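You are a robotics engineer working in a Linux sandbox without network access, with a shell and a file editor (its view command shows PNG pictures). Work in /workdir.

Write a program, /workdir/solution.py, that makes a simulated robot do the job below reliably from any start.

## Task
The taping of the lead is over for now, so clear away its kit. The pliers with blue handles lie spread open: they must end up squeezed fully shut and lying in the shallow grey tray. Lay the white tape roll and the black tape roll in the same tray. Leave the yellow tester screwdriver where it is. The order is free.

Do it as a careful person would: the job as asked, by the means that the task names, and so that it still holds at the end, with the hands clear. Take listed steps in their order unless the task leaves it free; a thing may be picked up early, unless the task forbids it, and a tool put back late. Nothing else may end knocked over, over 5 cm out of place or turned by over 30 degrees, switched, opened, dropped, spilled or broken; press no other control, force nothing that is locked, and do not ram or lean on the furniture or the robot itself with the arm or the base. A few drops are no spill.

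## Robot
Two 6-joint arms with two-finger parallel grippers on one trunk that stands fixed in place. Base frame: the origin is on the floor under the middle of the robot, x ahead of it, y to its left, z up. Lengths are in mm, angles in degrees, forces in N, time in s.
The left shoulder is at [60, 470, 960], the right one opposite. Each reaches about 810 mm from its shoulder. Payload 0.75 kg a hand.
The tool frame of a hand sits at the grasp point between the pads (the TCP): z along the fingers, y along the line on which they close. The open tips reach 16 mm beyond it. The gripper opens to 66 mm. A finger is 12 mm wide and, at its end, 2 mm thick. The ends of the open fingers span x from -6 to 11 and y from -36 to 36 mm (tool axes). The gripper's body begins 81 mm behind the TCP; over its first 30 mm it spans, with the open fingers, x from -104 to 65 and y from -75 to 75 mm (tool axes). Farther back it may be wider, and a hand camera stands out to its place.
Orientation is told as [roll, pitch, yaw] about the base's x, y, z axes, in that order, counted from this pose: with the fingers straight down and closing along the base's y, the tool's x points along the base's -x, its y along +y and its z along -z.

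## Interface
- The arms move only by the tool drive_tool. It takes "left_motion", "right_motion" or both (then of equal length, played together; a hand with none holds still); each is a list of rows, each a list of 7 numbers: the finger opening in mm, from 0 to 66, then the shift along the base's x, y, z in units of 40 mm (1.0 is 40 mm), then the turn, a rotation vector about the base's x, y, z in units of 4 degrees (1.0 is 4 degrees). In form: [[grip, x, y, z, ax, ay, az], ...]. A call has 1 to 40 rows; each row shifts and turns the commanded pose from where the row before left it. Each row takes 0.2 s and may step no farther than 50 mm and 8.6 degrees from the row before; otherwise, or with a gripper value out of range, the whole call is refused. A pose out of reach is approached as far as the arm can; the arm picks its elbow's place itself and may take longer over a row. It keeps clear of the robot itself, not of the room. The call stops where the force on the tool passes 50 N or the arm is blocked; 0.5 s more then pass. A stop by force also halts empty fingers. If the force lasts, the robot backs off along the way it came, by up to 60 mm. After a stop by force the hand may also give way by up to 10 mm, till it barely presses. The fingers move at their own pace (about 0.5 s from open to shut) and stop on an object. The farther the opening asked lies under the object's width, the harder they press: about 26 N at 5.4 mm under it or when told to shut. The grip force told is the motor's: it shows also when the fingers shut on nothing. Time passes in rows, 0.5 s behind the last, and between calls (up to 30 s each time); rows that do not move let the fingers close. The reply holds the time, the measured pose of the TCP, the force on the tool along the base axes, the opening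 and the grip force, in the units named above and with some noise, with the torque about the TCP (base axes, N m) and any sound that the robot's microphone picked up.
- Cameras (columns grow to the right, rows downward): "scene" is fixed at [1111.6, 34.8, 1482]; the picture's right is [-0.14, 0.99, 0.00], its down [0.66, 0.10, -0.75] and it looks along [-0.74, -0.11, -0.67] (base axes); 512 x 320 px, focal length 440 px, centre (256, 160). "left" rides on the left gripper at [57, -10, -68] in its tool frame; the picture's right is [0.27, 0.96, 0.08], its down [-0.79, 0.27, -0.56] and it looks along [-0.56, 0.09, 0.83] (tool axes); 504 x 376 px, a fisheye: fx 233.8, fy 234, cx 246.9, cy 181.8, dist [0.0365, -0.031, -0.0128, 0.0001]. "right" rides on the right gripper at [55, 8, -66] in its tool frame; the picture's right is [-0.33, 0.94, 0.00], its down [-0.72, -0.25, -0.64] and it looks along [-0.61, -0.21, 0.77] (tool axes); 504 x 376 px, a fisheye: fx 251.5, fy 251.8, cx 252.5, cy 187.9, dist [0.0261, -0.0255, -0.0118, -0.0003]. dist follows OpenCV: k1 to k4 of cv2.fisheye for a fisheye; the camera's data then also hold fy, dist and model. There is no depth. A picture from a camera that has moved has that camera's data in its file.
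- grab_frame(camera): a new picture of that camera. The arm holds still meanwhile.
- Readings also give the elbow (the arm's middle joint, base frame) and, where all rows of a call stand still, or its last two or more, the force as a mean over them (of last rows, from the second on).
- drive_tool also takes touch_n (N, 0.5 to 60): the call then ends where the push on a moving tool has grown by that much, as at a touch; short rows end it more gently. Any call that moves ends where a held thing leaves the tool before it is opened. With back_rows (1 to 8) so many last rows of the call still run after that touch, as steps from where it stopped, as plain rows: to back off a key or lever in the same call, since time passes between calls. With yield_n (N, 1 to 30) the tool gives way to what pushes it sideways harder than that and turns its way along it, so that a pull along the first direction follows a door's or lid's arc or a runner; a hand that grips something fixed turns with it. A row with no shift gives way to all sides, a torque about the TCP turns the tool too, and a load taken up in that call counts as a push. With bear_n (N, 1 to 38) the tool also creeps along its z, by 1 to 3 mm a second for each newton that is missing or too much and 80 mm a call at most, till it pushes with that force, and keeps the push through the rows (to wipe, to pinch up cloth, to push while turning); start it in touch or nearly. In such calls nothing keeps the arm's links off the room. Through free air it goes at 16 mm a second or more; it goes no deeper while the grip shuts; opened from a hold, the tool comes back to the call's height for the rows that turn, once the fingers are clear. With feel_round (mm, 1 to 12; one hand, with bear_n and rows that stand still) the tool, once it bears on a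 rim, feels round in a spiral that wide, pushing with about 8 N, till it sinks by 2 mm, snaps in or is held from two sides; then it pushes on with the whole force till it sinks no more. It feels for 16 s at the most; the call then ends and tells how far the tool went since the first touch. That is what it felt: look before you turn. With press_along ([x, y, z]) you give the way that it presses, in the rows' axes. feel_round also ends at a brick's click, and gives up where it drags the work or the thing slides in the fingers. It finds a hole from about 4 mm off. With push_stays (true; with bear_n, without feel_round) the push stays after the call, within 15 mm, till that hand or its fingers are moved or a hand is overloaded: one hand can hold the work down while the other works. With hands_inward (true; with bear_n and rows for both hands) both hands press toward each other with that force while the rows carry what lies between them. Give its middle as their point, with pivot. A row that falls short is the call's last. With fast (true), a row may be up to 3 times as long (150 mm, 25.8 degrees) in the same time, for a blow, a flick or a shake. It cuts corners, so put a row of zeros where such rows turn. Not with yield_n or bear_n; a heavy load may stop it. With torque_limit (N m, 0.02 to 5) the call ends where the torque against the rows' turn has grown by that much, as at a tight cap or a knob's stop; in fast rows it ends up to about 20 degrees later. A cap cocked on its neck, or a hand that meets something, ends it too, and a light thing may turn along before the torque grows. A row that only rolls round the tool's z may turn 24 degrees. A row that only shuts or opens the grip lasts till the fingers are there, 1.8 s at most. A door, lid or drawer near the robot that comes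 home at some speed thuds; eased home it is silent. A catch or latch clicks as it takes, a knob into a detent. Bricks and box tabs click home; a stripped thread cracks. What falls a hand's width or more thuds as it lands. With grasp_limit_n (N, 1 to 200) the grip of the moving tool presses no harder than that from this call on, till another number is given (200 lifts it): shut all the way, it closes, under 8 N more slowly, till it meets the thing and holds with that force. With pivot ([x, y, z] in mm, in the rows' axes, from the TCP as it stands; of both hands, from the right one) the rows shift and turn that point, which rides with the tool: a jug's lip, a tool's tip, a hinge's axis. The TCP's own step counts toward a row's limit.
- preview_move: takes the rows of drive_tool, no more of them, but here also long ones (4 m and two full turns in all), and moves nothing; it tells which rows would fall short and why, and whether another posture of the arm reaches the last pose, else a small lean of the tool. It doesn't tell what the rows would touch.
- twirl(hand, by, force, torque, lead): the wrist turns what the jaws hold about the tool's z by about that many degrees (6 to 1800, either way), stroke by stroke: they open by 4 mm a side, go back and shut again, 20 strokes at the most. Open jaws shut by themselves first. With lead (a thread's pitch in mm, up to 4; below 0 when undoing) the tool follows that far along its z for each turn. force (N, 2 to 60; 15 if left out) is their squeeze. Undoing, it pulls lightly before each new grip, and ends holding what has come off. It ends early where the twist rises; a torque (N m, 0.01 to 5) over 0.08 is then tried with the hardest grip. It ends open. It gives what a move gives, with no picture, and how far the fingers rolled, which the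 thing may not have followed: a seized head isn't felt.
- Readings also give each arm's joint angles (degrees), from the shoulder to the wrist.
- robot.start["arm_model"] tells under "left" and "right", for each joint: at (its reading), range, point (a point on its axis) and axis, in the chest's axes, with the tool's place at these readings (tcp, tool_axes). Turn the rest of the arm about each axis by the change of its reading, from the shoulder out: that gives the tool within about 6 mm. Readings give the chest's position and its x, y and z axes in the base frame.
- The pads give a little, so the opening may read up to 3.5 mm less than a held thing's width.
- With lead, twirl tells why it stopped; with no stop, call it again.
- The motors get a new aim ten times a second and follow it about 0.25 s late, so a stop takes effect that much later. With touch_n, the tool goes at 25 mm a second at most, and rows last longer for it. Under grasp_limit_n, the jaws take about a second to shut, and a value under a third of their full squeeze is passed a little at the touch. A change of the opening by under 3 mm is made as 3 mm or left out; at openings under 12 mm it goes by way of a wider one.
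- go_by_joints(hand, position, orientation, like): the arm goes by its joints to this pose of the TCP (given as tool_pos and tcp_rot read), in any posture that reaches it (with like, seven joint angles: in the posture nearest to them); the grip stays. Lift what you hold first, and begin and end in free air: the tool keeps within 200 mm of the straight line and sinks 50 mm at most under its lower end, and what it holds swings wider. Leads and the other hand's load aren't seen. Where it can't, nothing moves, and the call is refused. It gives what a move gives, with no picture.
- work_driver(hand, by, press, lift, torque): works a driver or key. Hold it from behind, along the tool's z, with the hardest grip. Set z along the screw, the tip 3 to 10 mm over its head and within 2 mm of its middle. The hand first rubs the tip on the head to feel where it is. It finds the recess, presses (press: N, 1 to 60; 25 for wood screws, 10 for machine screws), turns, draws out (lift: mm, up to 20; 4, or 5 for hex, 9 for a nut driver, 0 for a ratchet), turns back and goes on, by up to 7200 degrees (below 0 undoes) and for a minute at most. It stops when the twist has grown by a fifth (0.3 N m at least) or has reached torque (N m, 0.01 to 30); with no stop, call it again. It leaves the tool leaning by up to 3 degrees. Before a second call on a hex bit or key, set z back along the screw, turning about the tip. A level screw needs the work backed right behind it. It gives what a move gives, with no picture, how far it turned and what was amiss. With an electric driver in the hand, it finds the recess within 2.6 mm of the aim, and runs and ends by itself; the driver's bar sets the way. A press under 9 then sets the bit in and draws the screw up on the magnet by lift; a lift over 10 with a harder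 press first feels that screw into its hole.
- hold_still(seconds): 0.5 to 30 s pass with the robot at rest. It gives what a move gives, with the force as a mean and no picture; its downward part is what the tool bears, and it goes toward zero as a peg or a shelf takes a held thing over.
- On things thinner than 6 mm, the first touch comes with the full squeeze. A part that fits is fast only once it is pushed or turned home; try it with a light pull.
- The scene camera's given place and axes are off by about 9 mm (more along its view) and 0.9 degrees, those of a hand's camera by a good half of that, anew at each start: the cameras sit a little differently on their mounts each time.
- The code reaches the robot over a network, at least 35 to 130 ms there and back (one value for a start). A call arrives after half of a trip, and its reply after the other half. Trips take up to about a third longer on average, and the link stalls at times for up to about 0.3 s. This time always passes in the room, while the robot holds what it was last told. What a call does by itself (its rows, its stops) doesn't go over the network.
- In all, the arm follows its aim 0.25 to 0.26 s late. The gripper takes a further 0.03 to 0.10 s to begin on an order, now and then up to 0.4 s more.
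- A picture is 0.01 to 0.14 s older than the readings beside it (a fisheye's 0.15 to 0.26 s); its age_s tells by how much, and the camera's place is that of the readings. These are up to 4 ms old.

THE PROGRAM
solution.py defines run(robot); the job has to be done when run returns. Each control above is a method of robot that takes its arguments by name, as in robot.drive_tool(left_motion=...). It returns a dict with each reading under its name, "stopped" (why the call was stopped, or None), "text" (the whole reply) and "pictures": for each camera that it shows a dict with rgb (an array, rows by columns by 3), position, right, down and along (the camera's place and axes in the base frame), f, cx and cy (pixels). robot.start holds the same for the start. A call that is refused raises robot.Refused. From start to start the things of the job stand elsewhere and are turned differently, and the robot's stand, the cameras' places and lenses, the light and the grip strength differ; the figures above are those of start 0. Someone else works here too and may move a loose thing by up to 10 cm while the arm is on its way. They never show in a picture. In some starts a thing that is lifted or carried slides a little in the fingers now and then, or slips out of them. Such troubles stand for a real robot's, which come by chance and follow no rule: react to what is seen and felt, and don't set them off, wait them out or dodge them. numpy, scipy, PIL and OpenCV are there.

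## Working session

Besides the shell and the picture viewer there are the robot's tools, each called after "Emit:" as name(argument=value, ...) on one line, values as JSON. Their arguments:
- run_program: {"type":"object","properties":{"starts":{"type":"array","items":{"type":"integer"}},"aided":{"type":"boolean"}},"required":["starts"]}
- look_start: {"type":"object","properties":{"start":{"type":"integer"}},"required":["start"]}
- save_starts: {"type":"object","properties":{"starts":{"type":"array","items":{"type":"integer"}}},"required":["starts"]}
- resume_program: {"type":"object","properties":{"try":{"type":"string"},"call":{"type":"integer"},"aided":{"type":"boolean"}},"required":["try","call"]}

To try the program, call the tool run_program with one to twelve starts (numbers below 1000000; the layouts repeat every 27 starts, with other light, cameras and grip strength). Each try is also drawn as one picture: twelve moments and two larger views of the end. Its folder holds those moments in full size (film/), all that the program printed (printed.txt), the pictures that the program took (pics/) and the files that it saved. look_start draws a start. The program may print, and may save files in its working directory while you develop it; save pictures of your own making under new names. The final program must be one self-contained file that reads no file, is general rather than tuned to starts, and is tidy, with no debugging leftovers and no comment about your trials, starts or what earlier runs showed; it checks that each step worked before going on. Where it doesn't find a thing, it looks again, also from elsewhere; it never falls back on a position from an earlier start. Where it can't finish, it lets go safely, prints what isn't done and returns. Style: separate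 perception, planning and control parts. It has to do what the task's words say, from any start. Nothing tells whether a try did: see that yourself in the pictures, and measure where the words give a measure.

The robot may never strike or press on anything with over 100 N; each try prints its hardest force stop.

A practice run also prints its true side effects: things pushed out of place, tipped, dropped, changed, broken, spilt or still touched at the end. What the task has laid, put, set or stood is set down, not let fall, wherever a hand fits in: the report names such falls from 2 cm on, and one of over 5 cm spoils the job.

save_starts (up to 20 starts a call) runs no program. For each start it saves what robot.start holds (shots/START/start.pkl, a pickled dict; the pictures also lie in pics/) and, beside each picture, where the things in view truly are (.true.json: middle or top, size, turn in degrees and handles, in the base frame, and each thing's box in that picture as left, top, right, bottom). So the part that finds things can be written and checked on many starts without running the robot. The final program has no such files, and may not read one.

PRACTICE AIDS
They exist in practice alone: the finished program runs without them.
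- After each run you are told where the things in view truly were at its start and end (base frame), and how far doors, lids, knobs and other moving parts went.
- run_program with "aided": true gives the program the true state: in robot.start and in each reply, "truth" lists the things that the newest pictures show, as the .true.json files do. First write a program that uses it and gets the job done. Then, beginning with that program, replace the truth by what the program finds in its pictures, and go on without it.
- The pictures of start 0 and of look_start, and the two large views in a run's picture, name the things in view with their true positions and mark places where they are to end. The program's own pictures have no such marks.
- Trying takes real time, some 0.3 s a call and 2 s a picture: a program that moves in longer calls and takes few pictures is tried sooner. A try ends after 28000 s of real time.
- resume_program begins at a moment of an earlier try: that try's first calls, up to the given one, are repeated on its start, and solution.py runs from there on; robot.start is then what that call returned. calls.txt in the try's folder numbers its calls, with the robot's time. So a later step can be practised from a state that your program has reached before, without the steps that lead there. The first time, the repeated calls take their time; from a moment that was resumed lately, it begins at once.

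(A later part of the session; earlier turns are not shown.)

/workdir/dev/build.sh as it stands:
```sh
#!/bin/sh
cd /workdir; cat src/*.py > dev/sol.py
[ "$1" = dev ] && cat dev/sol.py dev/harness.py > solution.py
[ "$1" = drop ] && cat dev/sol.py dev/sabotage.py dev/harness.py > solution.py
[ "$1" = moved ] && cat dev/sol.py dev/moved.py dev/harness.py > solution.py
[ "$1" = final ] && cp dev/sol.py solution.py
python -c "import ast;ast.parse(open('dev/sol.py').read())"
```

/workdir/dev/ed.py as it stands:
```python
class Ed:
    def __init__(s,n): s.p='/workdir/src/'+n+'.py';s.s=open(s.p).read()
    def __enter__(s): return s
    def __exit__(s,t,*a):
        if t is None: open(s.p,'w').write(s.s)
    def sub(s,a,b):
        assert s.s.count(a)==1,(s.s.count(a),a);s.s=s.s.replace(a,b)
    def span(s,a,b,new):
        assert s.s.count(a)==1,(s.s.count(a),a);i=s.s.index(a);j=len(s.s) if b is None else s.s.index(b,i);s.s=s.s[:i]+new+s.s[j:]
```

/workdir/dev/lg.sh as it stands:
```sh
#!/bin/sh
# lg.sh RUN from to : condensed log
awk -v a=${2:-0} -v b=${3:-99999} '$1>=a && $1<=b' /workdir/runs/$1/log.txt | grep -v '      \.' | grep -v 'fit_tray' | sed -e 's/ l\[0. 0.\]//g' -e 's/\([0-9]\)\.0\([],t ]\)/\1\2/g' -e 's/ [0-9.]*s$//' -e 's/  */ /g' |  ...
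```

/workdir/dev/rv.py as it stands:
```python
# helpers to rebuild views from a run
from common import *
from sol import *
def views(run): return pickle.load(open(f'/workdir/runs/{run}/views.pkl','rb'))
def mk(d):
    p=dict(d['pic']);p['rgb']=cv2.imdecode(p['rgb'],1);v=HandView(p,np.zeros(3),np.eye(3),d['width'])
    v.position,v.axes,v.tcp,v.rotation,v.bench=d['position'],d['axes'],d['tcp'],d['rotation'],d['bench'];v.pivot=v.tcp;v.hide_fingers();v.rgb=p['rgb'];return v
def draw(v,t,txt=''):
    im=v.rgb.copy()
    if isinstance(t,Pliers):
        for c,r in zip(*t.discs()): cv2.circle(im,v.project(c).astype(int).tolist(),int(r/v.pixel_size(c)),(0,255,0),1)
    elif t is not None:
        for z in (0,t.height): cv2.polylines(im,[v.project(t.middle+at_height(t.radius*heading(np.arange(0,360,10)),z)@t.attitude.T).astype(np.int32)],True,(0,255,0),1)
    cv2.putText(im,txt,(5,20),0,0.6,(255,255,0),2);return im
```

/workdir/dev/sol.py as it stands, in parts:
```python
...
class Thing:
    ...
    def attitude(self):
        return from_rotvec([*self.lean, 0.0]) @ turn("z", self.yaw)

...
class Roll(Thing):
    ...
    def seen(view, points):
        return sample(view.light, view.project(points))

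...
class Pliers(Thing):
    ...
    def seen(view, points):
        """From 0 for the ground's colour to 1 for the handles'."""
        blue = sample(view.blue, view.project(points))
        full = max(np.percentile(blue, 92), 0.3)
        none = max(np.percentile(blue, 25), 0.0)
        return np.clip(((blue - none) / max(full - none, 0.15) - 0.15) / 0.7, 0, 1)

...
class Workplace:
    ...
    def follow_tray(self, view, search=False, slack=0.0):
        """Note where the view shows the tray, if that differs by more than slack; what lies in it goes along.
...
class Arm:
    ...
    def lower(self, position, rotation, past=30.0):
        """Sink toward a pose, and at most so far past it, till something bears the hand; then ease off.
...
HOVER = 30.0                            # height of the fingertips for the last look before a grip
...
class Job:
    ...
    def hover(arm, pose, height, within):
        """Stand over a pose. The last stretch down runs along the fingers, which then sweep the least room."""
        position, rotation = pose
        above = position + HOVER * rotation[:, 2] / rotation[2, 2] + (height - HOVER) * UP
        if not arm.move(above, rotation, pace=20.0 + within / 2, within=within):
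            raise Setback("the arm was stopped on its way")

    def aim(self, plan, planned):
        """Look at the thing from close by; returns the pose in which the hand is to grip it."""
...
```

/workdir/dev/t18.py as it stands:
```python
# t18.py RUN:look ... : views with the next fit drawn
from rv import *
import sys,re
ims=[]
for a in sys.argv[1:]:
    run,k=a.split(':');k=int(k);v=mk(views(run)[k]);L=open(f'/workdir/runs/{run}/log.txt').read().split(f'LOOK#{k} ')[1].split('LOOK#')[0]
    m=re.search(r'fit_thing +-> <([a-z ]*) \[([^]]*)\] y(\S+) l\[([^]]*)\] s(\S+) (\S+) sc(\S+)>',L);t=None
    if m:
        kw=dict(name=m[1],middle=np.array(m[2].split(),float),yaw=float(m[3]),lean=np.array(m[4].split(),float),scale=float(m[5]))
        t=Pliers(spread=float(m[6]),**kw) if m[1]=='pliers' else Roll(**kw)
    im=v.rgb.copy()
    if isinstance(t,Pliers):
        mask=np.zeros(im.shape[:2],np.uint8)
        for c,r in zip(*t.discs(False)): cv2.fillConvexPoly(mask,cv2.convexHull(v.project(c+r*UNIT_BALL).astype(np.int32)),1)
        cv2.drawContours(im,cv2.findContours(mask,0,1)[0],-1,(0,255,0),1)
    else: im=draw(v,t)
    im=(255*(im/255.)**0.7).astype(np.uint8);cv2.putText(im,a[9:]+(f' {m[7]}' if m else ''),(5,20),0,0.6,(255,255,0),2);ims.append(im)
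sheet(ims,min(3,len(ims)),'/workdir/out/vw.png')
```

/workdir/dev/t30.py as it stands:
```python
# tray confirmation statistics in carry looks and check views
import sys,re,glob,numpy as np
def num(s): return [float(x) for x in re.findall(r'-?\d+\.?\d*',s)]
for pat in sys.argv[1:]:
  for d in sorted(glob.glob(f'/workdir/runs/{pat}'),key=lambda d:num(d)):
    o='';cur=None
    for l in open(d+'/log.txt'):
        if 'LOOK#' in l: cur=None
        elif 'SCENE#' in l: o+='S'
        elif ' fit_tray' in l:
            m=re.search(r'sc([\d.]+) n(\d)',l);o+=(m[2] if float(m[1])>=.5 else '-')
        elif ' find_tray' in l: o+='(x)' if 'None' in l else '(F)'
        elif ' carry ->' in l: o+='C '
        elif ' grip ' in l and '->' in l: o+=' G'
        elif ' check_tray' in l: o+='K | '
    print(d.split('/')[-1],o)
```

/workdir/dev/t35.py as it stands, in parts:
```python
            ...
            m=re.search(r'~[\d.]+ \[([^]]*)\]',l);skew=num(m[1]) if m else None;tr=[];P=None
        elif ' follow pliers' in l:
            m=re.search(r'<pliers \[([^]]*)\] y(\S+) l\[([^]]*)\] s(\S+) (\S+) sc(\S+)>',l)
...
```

View /workdir/out/vw.png

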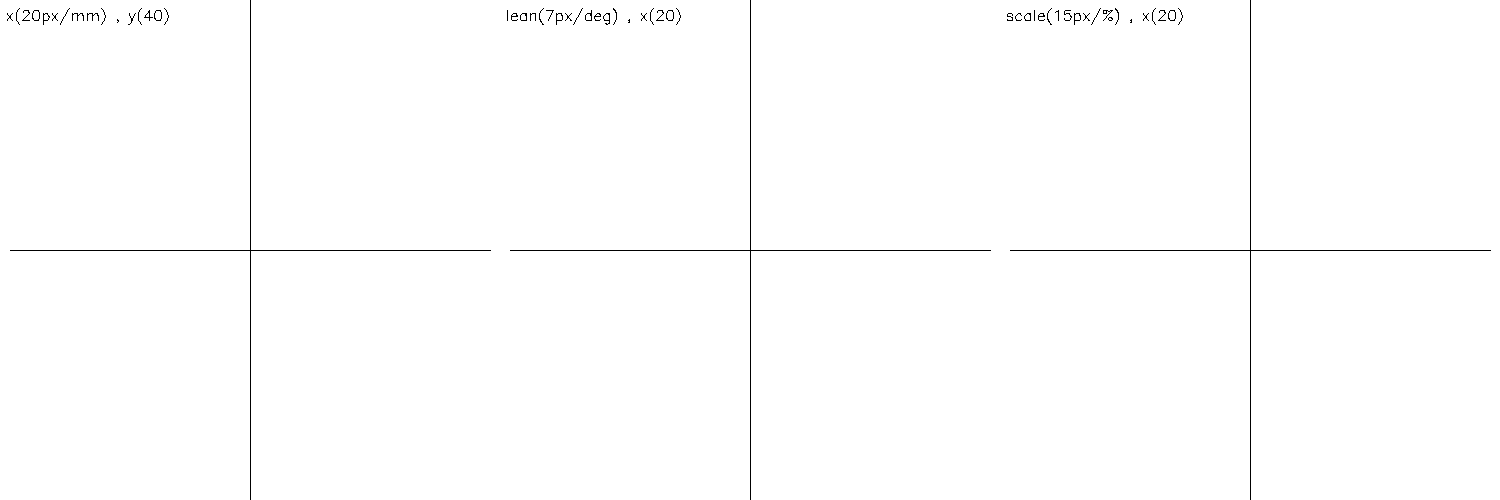

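```bash
cd /workdir/dev && export OMP_NUM_THREADS=1 OPENBLAS_NUM_THREADS=1 && sed -i "s/elif ' follow pliers' in l:/elif re.search(' follow +pliers',l):/" t35.py && python t35.py
```

```text
025_start33      r lean  -0 flip0 x -1.1 y  1.6 z 12.7 yaw -0.2 s1.06 sp26  L11.2
019_start50      r lean  10 flip0 x  1.4 y  0.8 z 12.1 yaw -0.2 s1.06 sp26  L10.5
018_start50      r lean  10 flip0 x -1.6 y  1.9 z 12.9 yaw  0.2 s1.06 sp26  L10.9
016_start50      r lean  10 flip0 x -0.6 y  0.8 z 12.6 yaw  0.3 s1.05 sp27  L10.9
017_start50      r lean  10 flip0 x -0.3 y  0.1 z 11.9 yaw -0.1 s1.05 sp26  L9.5
021_start15      l lean  15 flip0 x -0.2 y -0.4 z 14.7 yaw -0.4 s1.04 sp26  L13.2
025_start27      r lean  20 flip0 x -3.0 y  0.1 z 17.9 yaw -0.8 s1.09 sp27  L16.2
025_start27      r lean  20 flip0 x -1.5 y  0.8 z 15.2 yaw -0.0 s1.09 sp26  L14.2
025_start27      r lean  20 flip0 x -0.0 y  3.1 z 16.8 yaw  0.1 s1.09 sp26  L14.6
025_start63      r lean  25 flip0 x -5.1 y -1.7 z 14.0 yaw -0.4 s1.09 sp25  L10.5
57 10
```

View /workdir/out/vw.png

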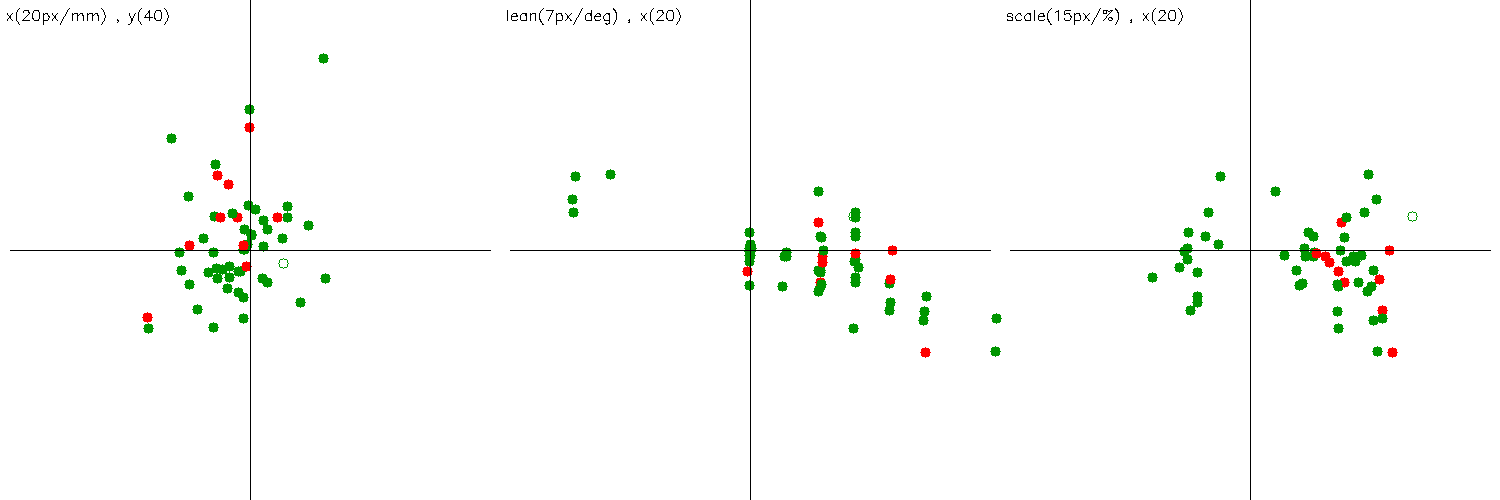

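```bash
cd /workdir/dev && export OMP_NUM_THREADS=1 OPENBLAS_NUM_THREADS=1 && W=230 ./lg.sh 025_start63 405 480 | grep -v -E 'find_thing|grip_cost|plan_tr|fit_thing' | sed -e 's/now.*pliers\[[^W]*//' ; python t18.py 025_start63:55 025_start63:57 025_start63:58 025_start63:59 025_start63:60 025_start63:61
```

```text
 408.1 LOOK#54 left [ 259.8 219.3 1086.5] bench 856.0~5.3 [ 4.5 -5.7 -1.3] 0.5s W[315, 208, 880]y46t10 B[467, 156, 862]y-102t0 tray[384, 119, 862]y-90t0
 408.1 fit_propped -1 -> <white roll [305.7 210.1 876.8] y0 l[11. -0.2] s1.025 0 sc0.96>
 408.1 follow white roll [309.7 211.4 878. ] -> <white roll [305.7 210.1 876.8] y0 l[11. -0.2] s1.025 0 sc0.96 PROP>
 411 LOOK#55 left [ 307.4 254.4 1025.4] bench 854.8~4.3 [ 5.5 -4.8 -2. ] 0.4s W[315, 208, 880]y46t10 B[467, 156, 862]y-102t0 tray[384, 119, 862]y-90t0
 411 fit_propped -0.5 -> <white roll [307.6 208.7 876.1] y0.5 l[10.1 0. ] s1.025 0 sc0.95 PROP>
 411 follow white roll [305.7 210.1 876.8] -> <white roll [307.6 208.7 876.1] y0.5 l[10.1 0. ] s1.025 0 sc0.95 PROP>
 411 locate white roll -> left
 411 choose_transfer left white roll -> <plan 10.3 left <hold [-1.4 0. 17.8] [ -0. 0. -25.]> py270 <white roll [315.6 57.2 857.8] y-45.5 s1.025 0 sc0.95 PROP> to tray>
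 417.6 LOOK#56 left [305.9 214.4 971.1] bench 860.8~2.9 [ 5.5 -4.6 -2.8] 0.4s W[315, 208, 880]y46t10 B[467, 156, 862]y-102t0 tray[384, 119, 862]y-90t0
 417.6 fit_propped -0.5 -> <white roll [313.8 209.8 879.8] y0.5 l[10.1 -0.4] s1.025 0 sc0.92 PROP>
 417.6 follow white roll [307.6 208.7 876.1] -> <white roll [313.8 209.8 879.8] y0.5 l[10.1 -0.4] s1.025 0 sc0.92 PROP>
 420.9 LOOK#57 left [314.2 216.9 927.2] bench 863.7~2 [ 6. -5.4 -3.1] 0.4s W[315, 208, 880]y46t10 B[467, 156, 862]y-102t0 tray[384, 119, 862]y-90t0
 420.9 fit_propped -0.5 -> <white roll [316. 211.4 880.2] y0.5 l[11.5 -1.6] s1.025 0 sc0.90 PROP>
 420.9 follow white roll [307.6 208.7 876.1] -> <white roll [316. 211.4 880.2] y0.5 l[11.5 -1.6] s1.025 0 sc0.90 PROP>
 430.7 lower left [316. 209.6 897.9] -> -3.9
 432.2 grip white roll -> <white roll [316. 211.4 880.2] y270 l[11.5 -1.6] s1.025 0 sc0.90 PROP>
 435.5 LOOK#58 left [314.7 212.4 914.9] bench 863.7~2.9 [ 6. -5.4 -3.1] 0.4s W[308, 211, 898]y47t2 B[466, 156, 862]y-102t0 tray[383, 119, 862]y-90t0
 435.5 renew_goal left -> <white roll [310.8 63.1 866.7] y315.2 s1.025 0 sc0.95 PROP>
 439 LOOK#59 left [327.7 131.9 913.4] bench 863.7~5.3 [ 6. -5.4 -3.1] 0.4s W[323, 125, 900]y70t2 B[466, 156, 862]y-102t0 tray[383, 119, 862]y-90t0
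 439 SCENE#12 [-3. -7.4 -0. ] <tray [376.6 123.4 863.7] y0.2 [262.1 217.1] sc0.00 n3>
 439 find_tray [376.6 123.4 863.7] 150 [262.1 217.1] -> <tray [396.2 105.4 863.7] y0.2 [262.1 217.1] sc0.93 n4>
 439 renew_goal left -> <white roll [330.5 45.1 866.7] y315.2 s1.025 0 sc0.95 PROP>
 443.8 LOOK#60 left [329.2 41.8 915.1] bench 863.7~7.7 [ 6. -5.4 -3.1] 0.4s W[327, 30, 906]y92t4 B[466, 156, 862]y-102t0 tray[383, 119, 862]y-90t0
 443.8 SCENE#13 [-3. -7.4 -0. ] <tray [396.2 105.4 863.7] y0.2 [262.1 217.1] sc0.00 n4>
 443.8 renew_goal left -> <white roll [330.5 45.1 847.7] y315.2 s1.025 0 sc0.95 PROP>
 445.7 carry -> <plan 10.3 left <hold [ 0.4 -0.7 13.7] [ -0.2 -1.6 -26.6]> py270 <white roll [330.5 45.1 847.7] y315.2 s1.025 0 sc0.95 PROP> to tray>
 454 lower left [330.2 44.3 880.3] -> 13
 461.9 LOOK#61 left [ 347.5 96.9 1033.4] bench 863.7~10.9 [ 6. -5.4 -3.1] 0.3s W[327, 28, 873]y89t27 B[465, 151, 862]y-101t0 tray[381, 112, 862]y-90t0
 464.2 LOOK#62 left [ 380.2 140.2 1033.7] bench 862.1~4.3 [ 4.8 -5.1 -2.4] 0.4s W[327, 28, 873]y89t27 B[465, 151, 862]y-101t0 tray[381, 112, 862]y-90t0
 464.2 follow pliers [379. 112.9 862.1] -> <pliers [347.1 135.3 865.1] y-45.6 s1.079 -0.4 sc0.97>
 464.2 fit_propped -1.1 -> <white roll [318.2 30.9 872.4] y0 l[-22.2 3.4] s1.025 0 sc0.94 PROP>
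 464.2 follow white roll [379. 112.9 862.1] -> <white roll [318.2 30.9 872.4] y0 l[-22.2 3.4] s1.025 0 sc0.94 PROP>
 464.2 follow black roll [379. 112.9 862.1] -> <black roll [454.7 151.6 865.1] y0 s1.044 0 sc0.87>
 468.9 LOOK#63 left [ 410. 187.2 1031.2] bench 859.5~4.3 [ 5.1 -4.7 -2.3] 0.4s W[327, 28, 873]y89t27 B[465, 151, 862]y-101t0 tray[381, 112, 862]y-90t0
 468.9 fit_propped -0.9 -> <white roll [318.5 29.4 871.3] y0.2 l[-24.4 2.9] s1.025 0 sc0.95 PROP>
 468.9 follow white roll [373.8 111.5 859.5] -> <white roll [318.5 29.4 871.3] y0.2 l[-24.4 2.9] s1.025 0 sc0.95 PROP>
 472.2 LOOK#64 left [ 299.8 89.7 1030. ] bench 856.8~4.3 [ 3.7 -5.9 -2.3] 0.5s W[327, 28, 873]y89t27 B[465, 151, 862]y-101t0 tray[381, 112, 862]y-90t0
 472.2 fit_propped -0.9 -> <white roll [317.6 29.2 871.5] y0.2 l[-27. 2.] s1.025 0 sc0.94 PROP>
 472.2 follow white roll [377.1 114.1 856.8] -> <white roll [317.6 29.2 871.5] y0.2 l[-27. 2.] s1.025 0 sc0.94 PROP>
 472.2 check_tray left -> None
 472.2 stow white roll -> None
 474.8 LOOK#65 left [ 264.3 55.9 1086.7] bench 856.6~5.3 [ 3. -6.1 -1.4] 0.4s W[327, 28, 873]y89t27 B[465, 151, 862]y-101t0 tray[381, 112, 862]y-90t0
 474.8 fit_propped -1.3 -> <white roll [318. 28.9 873.3] y0 l[-28.8 1.3] s1.025 0 sc0.96>
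 474.8 follow white roll [317.6 29.2 871.5] -> <white roll [318. 28.9 873.3] y0 l[-28.8 1.3] s1.025 0 sc0.96 PROP>
 477.9 LOOK#66 left [ 337.4 65.2 1026.6] bench 854.3~4.3 [ 4. -5.8 -1.6] 0.5s W[327, 28, 873]y89t27 B[465, 151, 862]y-101t0 tray[381, 112, 862]y-90t0
 477.9 fit_propped -1 -> <white roll [320.8 29.4 870.4] y0.4 l[-28.1 0.6] s1.025 0 sc0.95 PROP>
 477.9 follow white roll [318. 28.9 873.3] -> <white roll [320.8 29.4 870.4] y0.4 l[-28.1 0.6] s1.025 0 sc0.95 PROP>
 477.9 locate white roll -> left
 477.9 choose_transfer left white roll -> <plan 0.2 left <hold [ 3.1 0. 15.7] [-0. 0. 5.]> py270 <white roll [301.2 64.6 857.3] y-46 s1.025 0 sc0.95 PROP> to tray>
```

View /workdir/out/vw.png

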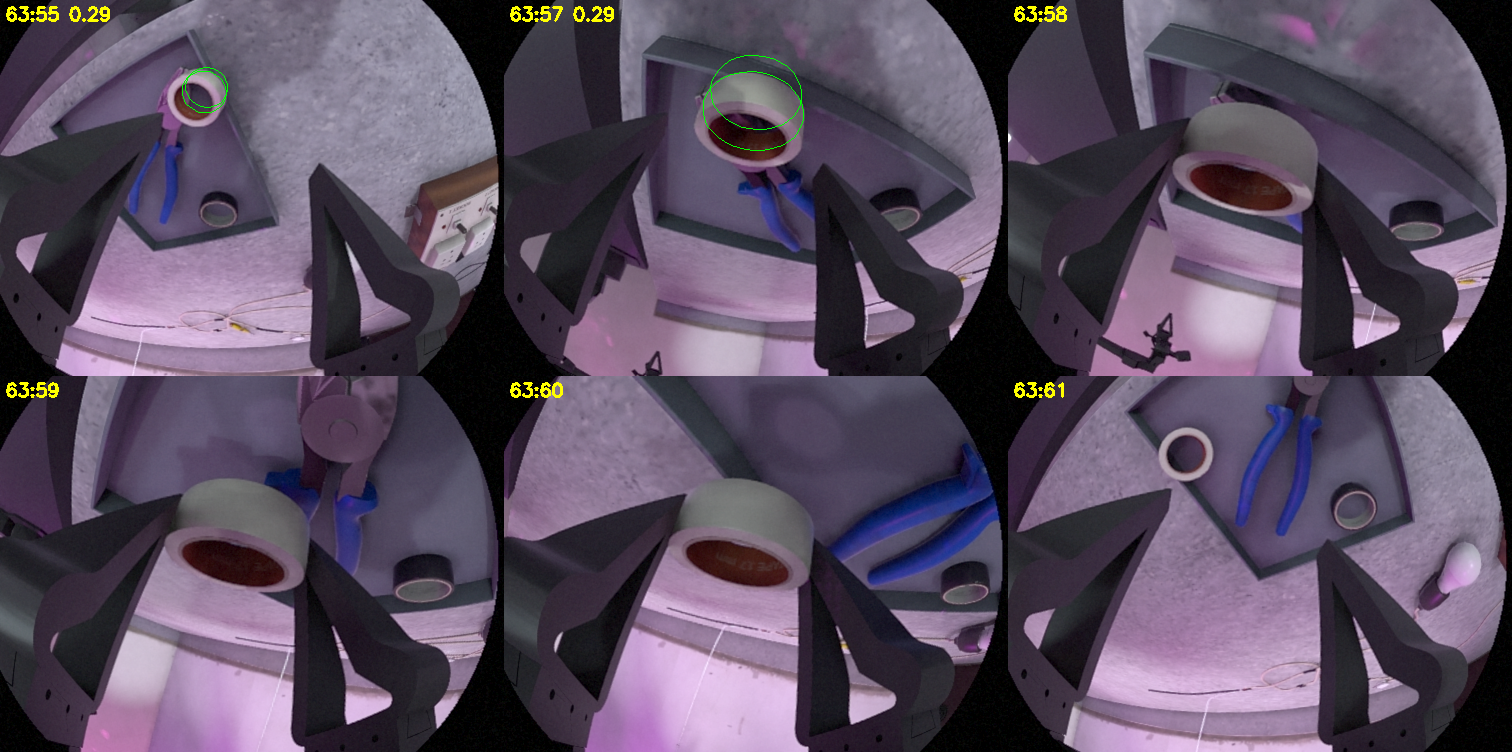

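```bash
cd /workdir/dev && cat > e.py <<'EOF'
from ed import Ed
with Ed('b_view') as e:
    e.sub('''        self.dist = picture["dist"] if picture.get("model") == "fisheye" else None
''','''        self.dist = picture["dist"] if picture.get("model") == "fisheye" else None
        self.bench = None       # the bench's height, as this camera sees it
''')
    e.sub("self.features = self.bench = None","self.features = None")
with Ed('d_things') as e:
    e.sub('''    waist = (0.0, 0.0)          # where it is gripped, in its own frame
''','''    waist = (0.0, 0.0)          # where it is gripped, in its own frame
    GRIP_LEVEL = 0.5            # share of its height at which leaning fingers cross that place
''')
    e.sub('''    USUAL_HEIGHT, USUAL_LEAN = 15.0, 12.0
''','''    GRIP_LEVEL = 0.9
    USUAL_HEIGHT, USUAL_LEAN = 15.0, 12.0
''')
with Ed('e_plan') as e:
    e.sub("depth = (thing.height / 2 - height","depth = (thing.GRIP_LEVEL * thing.height - height")
with Ed('g_job') as e:
    e.sub("self.scene.position, self.work_middle, self.bench\n","self.scene.position, self.work_middle, self.scene.bench\n")
    e.sub('''            self.scene.position = self.scene.position + tray.middle - seen.middle
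''','''            self.scene.position, self.scene.bench = self.scene.position + tray.middle - seen.middle, tray.middle[2]
''')
    e.sub("                if not workplace.tray.score:\n                    workplace.follow_tray(self","                if not workplace.tray.score and self.scene.bench is not None:\n                    workplace.follow_tray(self")
    e.sub('''        for _ in range(3):
            above = arm.lower(*pose''','''        for nudge in (2.0, -2.0, 0.0):
            above = arm.lower(*pose''')
    e.sub('''            pose = self.aim(plan, thing)
            self.hover(arm, pose, HOVER, 1.5)
''','''            position, rotation = self.aim(plan, thing)
            pose = position + nudge * thing.attitude[:, 0], rotation
            self.hover(arm, pose, HOVER, 1.5)
''')
EOF
python e.py && ./build.sh dev
```

```text
(no output)
```

Emit:
run_program(starts=[27,50,43,47,64,65], aided=true)

```text
start 27: the program ran to its end; ended at 267 s after 200 calls; force stops 0; side effects: none; picture: runs/026_start27/film.png
truly, at the start (base frame, mm): pliers handle middle [602.0, -244.0, 791.0], turned to 25.0 degrees (shut 0.0, open 32.0); combination pliers middle [565.0, -278.0, 791.0], turned -51.0 degrees; bench tray top [527.0, 1.0, 787.0], turned -86.0 degrees; insulating tape roll middle [440.0, 181.0, 792.0], turned 19.0 degrees; insulating tape roll middle [465.0, 289.0, 792.0], turned -108.0 degrees; bench tray middle [527.0, 1.0, 795.0], turned -86.0 degrees
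truly, at the end (base frame, mm): pliers handle middle [532.0, -16.0, 794.0], turned to 0.0 degrees (shut 0.0, open 32.0); combination pliers middle [535.0, -40.0, 795.0], turned 26.0 degrees; bench tray top [527.0, 2.0, 787.0], turned -86.0 degrees; insulating tape roll middle [448.0, 38.0, 796.0], turned 53.0 degrees; insulating tape roll middle [523.0, 45.0, 796.0], turned -81.0 degrees; battery tester slider middle [389.0, 706.0, 810.0], slid to -0.0 (shut 0.0, open 13.0); battery tester middle [410.0, 745.0, 797.0], turned -83.0 degrees; socket two switch middle [629.0, 549.0, 853.0], turned to -22.0 degrees (shut -22.0, open 22.0); bulb holder switch middle [618.0, 650.0, 853.0], turned to -22.0 degrees (shut -22.0, open 22.0); socket one switch middle [640.0, 459.0, 853.0], turned to -22.0 degrees (shut -22.0, open 22.0)
truly, parts that move: pliers handle turns from 0 (shut) to 32 (open) degrees: 25 at the start, -0 to 25 on the way, 0 at the end; battery tester slider slides from 0 (shut) to 13 (open) mm: -0 at the start, -0 to -0 on the way, -0 at the end; socket two switch turns from -22 (shut) to 22 (open) degrees: -22 at the start, -22 to -22 on the way, -22 at the end; socket one switch turns from -22 (shut) to 22 (open) degrees: -22 at the start, -22 to -22 on the way, -22 at the end; bulb holder switch turns from -22 (shut) to 22 (open) degrees: -22 at the start, -22 to -22 on the way, -22 at the end; top parts chest drawer slides from 0 (shut) to 487 (open) mm: 0 at the start, 0 to 0 on the way, 0 at the end; second parts chest drawer slides from 0 (shut) to 487 (open) mm: 0 at the start, 0 to 0 on the way, 0 at the end
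pliers: no firm grip
The shut pliers and both rolls lie in the tray.
t 266.8 looks 35

start 50: the program ran to its end; ended at 269 s after 198 calls; force stops 0; side effects: none; picture: runs/026_start50/film.png
truly, at the start (base frame, mm): pliers handle middle [355.0, -293.0, 774.0], turned to 25.0 degrees (shut 0.0, open 32.0); combination pliers middle [310.0, -314.0, 774.0], turned -70.0 degrees; bench tray top [536.0, -34.0, 769.0], turned 82.0 degrees; insulating tape roll middle [325.0, 106.0, 775.0], turned -66.0 degrees; insulating tape roll middle [408.0, 268.0, 775.0], turned -135.0 degrees; bench tray middle [536.0, -34.0, 778.0], turned 82.0 degrees; light bulb middle [702.0, 162.0, 795.0], turned -129.0 degrees; hand lamp holder middle [748.0, 118.0, 787.0], turned -129.0 degrees
truly, at the end (base frame, mm): pliers handle middle [529.0, -53.0, 777.0], turned to 0.0 degrees (shut 0.0, open 32.0); combination pliers middle [527.0, -78.0, 777.0], turned 15.0 degrees; bench tray top [536.0, -34.0, 769.0], turned 82.0 degrees; insulating tape roll middle [521.0, -2.0, 778.0], turned 73.0 degrees; insulating tape roll middle [465.0, -19.0, 778.0], turned -55.0 degrees; battery tester slider middle [459.0, 662.0, 793.0], slid to -0.0 (shut 0.0, open 13.0); battery tester middle [488.0, 695.0, 779.0], turned -95.0 degrees; socket one switch middle [652.0, 369.0, 835.0], turned to -22.0 degrees (shut -22.0, open 22.0)
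truly, parts that move: pliers handle turns from 0 (shut) to 32 (open) degrees: 25 at the start, -0 to 25 on the way, 0 at the end; battery tester slider slides from 0 (shut) to 13 (open) mm: -0 at the start, -0 to -0 on the way, -0 at the end; socket one switch turns from -22 (shut) to 22 (open) degrees: -22 at the start, -22 to -22 on the way, -22 at the end; socket two switch turns from -22 (shut) to 22 (open) degrees: -22 at the start, -22 to -22 on the way, -22 at the end; bulb holder switch turns from -22 (shut) to 22 (open) degrees: -22 at the start, -22 to -22 on the way, -22 at the end; top parts chest drawer slides from 0 (shut) to 485 (open) mm: 0 at the start, 0 to 0 on the way, 0 at the end; second parts chest drawer slides from 0 (shut) to 485 (open) mm: 0 at the start, 0 to 0 on the way, 0 at the end; third parts chest drawer slides from 0 (shut) to 485 (open) mm: 0 at the start, 0 to 0 on the way, 0 at the end
The shut pliers and both rolls lie in the tray.
t 269.1 looks 36

start 43: the program ran to its end; ended at 296 s after 200 calls; force stops 0; side effects: none; picture: runs/026_start43/film.png
truly, at the start (base frame, mm): pliers handle middle [339.0, -298.0, 704.0], turned to 25.0 degrees (shut 0.0, open 32.0); combination pliers middle [296.0, -311.0, 704.0], turned -78.0 degrees; bench tray top [378.0, 77.0, 700.0], turned -107.0 degrees; insulating tape roll middle [353.0, 252.0, 705.0], turned -136.0 degrees; insulating tape roll middle [387.0, 324.0, 705.0], turned -86.0 degrees; bench tray middle [378.0, 77.0, 708.0], turned -107.0 degrees; light bulb middle [609.0, 187.0, 723.0], turned -130.0 degrees; hand lamp holder middle [650.0, 146.0, 716.0], turned -130.0 degrees
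truly, at the end (base frame, mm): pliers handle middle [384.0, 55.0, 707.0], turned to 0.5 degrees (shut 0.0, open 32.0); combination pliers middle [405.0, 62.0, 707.0], turned 129.0 degrees; bench tray top [378.0, 77.0, 700.0], turned -107.0 degrees; insulating tape roll middle [453.0, 98.0, 708.0], turned -45.0 degrees; insulating tape roll middle [319.0, 42.0, 708.0], turned 147.0 degrees; socket one switch middle [568.0, 376.0, 759.0], turned to -22.0 degrees (shut -22.0, open 22.0)
truly, parts that move: pliers handle turns from 0 (shut) to 32 (open) degrees: 25 at the start, -0 to 25 on the way, 0.5 at the end; socket one switch turns from -22 (shut) to 22 (open) degrees: -22 at the start, -22 to -22 on the way, -22 at the end; socket two switch turns from -22 (shut) to 22 (open) degrees: -22 at the start, -22 to -22 on the way, -22 at the end; battery tester slider slides from 0 (shut) to 12 (open) mm: 0 at the start, 0 to 0 on the way, 0 at the end; bulb holder switch turns from -22 (shut) to 22 (open) degrees: -22 at the start, -22 to -22 on the way, -22 at the end; main breaker turns from -32 (shut) to 32 (open) degrees: 32 at the start, 32 to 32 on the way, 32 at the end
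right arm: stopped in row 1 (right hand): the held thing left the tool; the commanded pose is now the measured one
pliers: slipped out of the fingers
pliers: no arm can bring it to the tray
The shut pliers and both rolls lie in the tray.
t 296.3 looks 38

start 47: the program ran to its end; ended at 296 s after 216 calls; force stops 0; side effects: none; picture: runs/026_start47/film.png
truly, at the start (base frame, mm): pliers handle middle [509.0, -286.0, 721.0], turned to 25.0 degrees (shut 0.0, open 32.0); combination pliers middle [510.0, -331.0, 721.0], turned -2.0 degrees; bench tray top [413.0, -157.0, 717.0], turned -100.0 degrees; insulating tape roll middle [276.0, 8.0, 722.0], turned 61.0 degrees; insulating tape roll middle [450.0, 166.0, 722.0], turned -4.0 degrees; bench tray middle [413.0, -157.0, 725.0], turned -100.0 degrees; light bulb middle [591.0, 56.0, 740.0], turned -126.0 degrees; hand lamp holder middle [634.0, 18.0, 733.0], turned -126.0 degrees; socket two switch middle [540.0, 322.0, 777.0], turned to -22.0 degrees (shut -22.0, open 22.0)
truly, at the end (base frame, mm): pliers handle middle [405.0, -147.0, 724.0], turned to 0.0 degrees (shut 0.0, open 32.0); combination pliers middle [406.0, -169.0, 724.0], turned 24.0 degrees; bench tray top [413.0, -155.0, 717.0], turned -100.0 degrees; insulating tape roll middle [468.0, -209.0, 725.0], turned -160.0 degrees; insulating tape roll middle [364.0, -107.0, 725.0], turned -59.0 degrees
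truly, parts that move: pliers handle turns from 0 (shut) to 32 (open) degrees: 25 at the start, -0 to 25 on the way, 0 at the end; socket two switch turns from -22 (shut) to 22 (open) degrees: -22 at the start, -22 to -22 on the way, -22 at the end; battery tester slider slides from 0 (shut) to 12 (open) mm: 0 at the start, 0 to 0 on the way, 0 at the end; main breaker turns from -32 (shut) to 32 (open) degrees: 32 at the start, 32 to 32 on the way, 32 at the end; bulb holder switch turns from -22 (shut) to 22 (open) degrees: -22 at the start, -22 to -22 on the way, -22 at the end; socket one switch turns from -22 (shut) to 22 (open) degrees: -22 at the start, -22 to -22 on the way, -22 at the end
The shut pliers and both rolls lie in the tray.
t 296.2 looks 40

start 64: the program ran to its end; ended at 252 s after 179 calls; force stops 0; side effects: none; picture: runs/026_start64/film.png
truly, at the start (base frame, mm): pliers handle middle [366.0, -326.0, 772.0], turned to 25.0 degrees (shut 0.0, open 32.0); combination pliers middle [344.0, -364.0, 773.0], turned -35.0 degrees; bench tray top [461.0, -100.0, 768.0], turned -168.0 degrees; insulating tape roll middle [330.0, 145.0, 774.0], turned -45.0 degrees; insulating tape roll middle [464.0, 58.0, 774.0], turned -102.0 degrees; bench tray middle [461.0, -100.0, 776.0], turned -168.0 degrees; light bulb middle [587.0, 130.0, 791.0], turned -121.0 degrees; hand lamp holder middle [633.0, 97.0, 784.0], turned -121.0 degrees
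truly, at the end (base frame, mm): pliers handle middle [506.0, -101.0, 775.0], turned to 0.0 degrees (shut 0.0, open 32.0); combination pliers middle [487.0, -89.0, 776.0], turned -103.0 degrees; bench tray top [462.0, -100.0, 768.0], turned -168.0 degrees; insulating tape roll middle [412.0, -115.0, 777.0], turned -93.0 degrees; insulating tape roll middle [426.0, -47.0, 777.0], turned -115.0 degrees
truly, parts that move: pliers handle turns from 0 (shut) to 32 (open) degrees: 25 at the start, -0 to 25 on the way, 0 at the end; battery tester slider slides from 0 (shut) to 12 (open) mm: 0 at the start, 0 to 0 on the way, 0 at the end; bulb holder switch turns from -22 (shut) to 22 (open) degrees: -22 at the start, -22 to -22 on the way, -22 at the end; main breaker turns from -32 (shut) to 32 (open) degrees: 32 at the start, 32 to 32 on the way, 32 at the end; socket two switch turns from -22 (shut) to 22 (open) degrees: -22 at the start, -22 to -22 on the way, -22 at the end; socket one switch turns from -22 (shut) to 22 (open) degrees: -22 at the start, -22 to -22 on the way, -22 at the end
The shut pliers and both rolls lie in the tray.
t 252.4 looks 33

start 65: the program ran to its end; ended at 237 s after 176 calls; force stops 0; side effects: none; picture: runs/026_start65/film.png
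truly, at the start (base frame, mm): pliers handle middle [522.0, -340.0, 751.0], turned to 25.0 degrees (shut 0.0, open 32.0); combination pliers middle [479.0, -335.0, 752.0], turned -100.0 degrees; bench tray top [433.0, -101.0, 748.0], turned 99.0 degrees; insulating tape roll middle [311.0, 128.0, 753.0], turned 164.0 degrees; insulating tape roll middle [410.0, 186.0, 753.0], turned -79.0 degrees; bench tray middle [433.0, -101.0, 755.0], turned 99.0 degrees; light bulb middle [575.0, 87.0, 770.0], turned -124.0 degrees; hand lamp holder middle [618.0, 52.0, 763.0], turned -124.0 degrees
truly, at the end (base frame, mm): pliers handle middle [421.0, -94.0, 754.0], turned to 0.0 degrees (shut 0.0, open 32.0); combination pliers middle [429.0, -113.0, 754.0], turned 42.0 degrees; bench tray top [430.0, -101.0, 748.0], turned 99.0 degrees; insulating tape roll middle [476.0, -139.0, 755.0], turned -167.0 degrees; insulating tape roll middle [381.0, -67.0, 755.0], turned -45.0 degrees
truly, parts that move: pliers handle turns from 0 (shut) to 32 (open) degrees: 25 at the start, -0 to 25 on the way, 0 at the end; battery tester slider slides from 0 (shut) to 12 (open) mm: 0 at the start, 0 to 0 on the way, 0 at the end; socket two switch turns from -22 (shut) to 22 (open) degrees: -22 at the start, -22 to -22 on the way, -22 at the end; socket one switch turns from -22 (shut) to 22 (open) degrees: -22 at the start, -22 to -22 on the way, -22 at the end; bulb holder switch turns from -22 (shut) to 22 (open) degrees: -22 at the start, -22 to -22 on the way, -22 at the end; main breaker turns from -32 (shut) to 32 (open) degrees: 32 at the start, 32 to 32 on the way, 32 at the end
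The shut pliers and both rolls lie in the tray.
t 237.4 looks 31
```

```bash
cd /workdir/dev && python sm.py '026_*'; python t30.py '026_*'
```

```text
026_start27 [23s Pr c3.3 p-20] L5.5 **52s#5 no firm grip** [60s Pr c12.3 p-20] L2.0 L1.0 [139s Wl c0.9 p-5] L-0.2 L1.8 [202s Bl c5.3 p-20] L0.0 L3.7
026_start43 [42s Pr c17.4 p25 heel10] L1.4 tilt-p19#9 !113:left-tool L11.9 **119s#14 slipped out of the fingers** **138s#16 no arm can bring it to the t** [157s Wl c0.3 p5] L-0.7 L-0.3 [228s Bl c0.2 p5] L-0.4 L-0.4
026_start47 [24s Pr c3.6 p0 slide t-0] L0.8 L7.8 [60s Pr c0.5 p0] L1.1 L-0.4 [120s Wr c0.7 p-5] L1.5 L-0.8 [229s Bl c5.4 p-25] L-0.4 tilt-B7#35 L7.8
026_start50 [24s Pr c5.5 p-10] L-1.3 L2.5 [100s Wl c5.8 p-25] L0.7 L-1.3 [194s Bl c3.2 p-20] L2.2 L-1.4
026_start64 [24s Pr c6.1 p20] L-1.1 L-2.9 [105s Wr c5.5 p-30] L2.2 L2.1 [192s Bl c1.5 p-15] L0.5 L-0.5
026_start65 [24s Pr c6.9 p-10] L-0.4 L-1.3 [99s Wr c3.0 p-25] L1.1 L3.4 [176s Bl c4.3 p-15] L2.2 L2.3
026_start27 (F)(F)4(F)3-33 G-S42344K | 33 G3-S4344K | 3- G22-S4-S444K | 
026_start43 (F)(x)(x)S(F)(F)4(F)-2 G-S4-S4-S42-S44433332 G3-S3243K | 4- G-S4-S43-S443K | 
026_start47 (F)(x)(F)4(F)333- G-S4-S4-S344K | 43 G-S4-S32-S3-S444K | -3S3- G-S42-S3244K | 
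026_start50 (F)(F)4(F)24 G-S4-S4-S3244K | 4334 G-S4-S4-S4-S444K | 2- G22-S4344K | 
026_start64 (F)(F)4(F)-2 G-S4-S4-S4444K | 4333 G-S42-S4344K | 43 G2444K | 
026_start65 (F)(F)4(F)-- G-S4-S4344K | 22 G-S4-S32444K | 3- G3-S3344K | 
```

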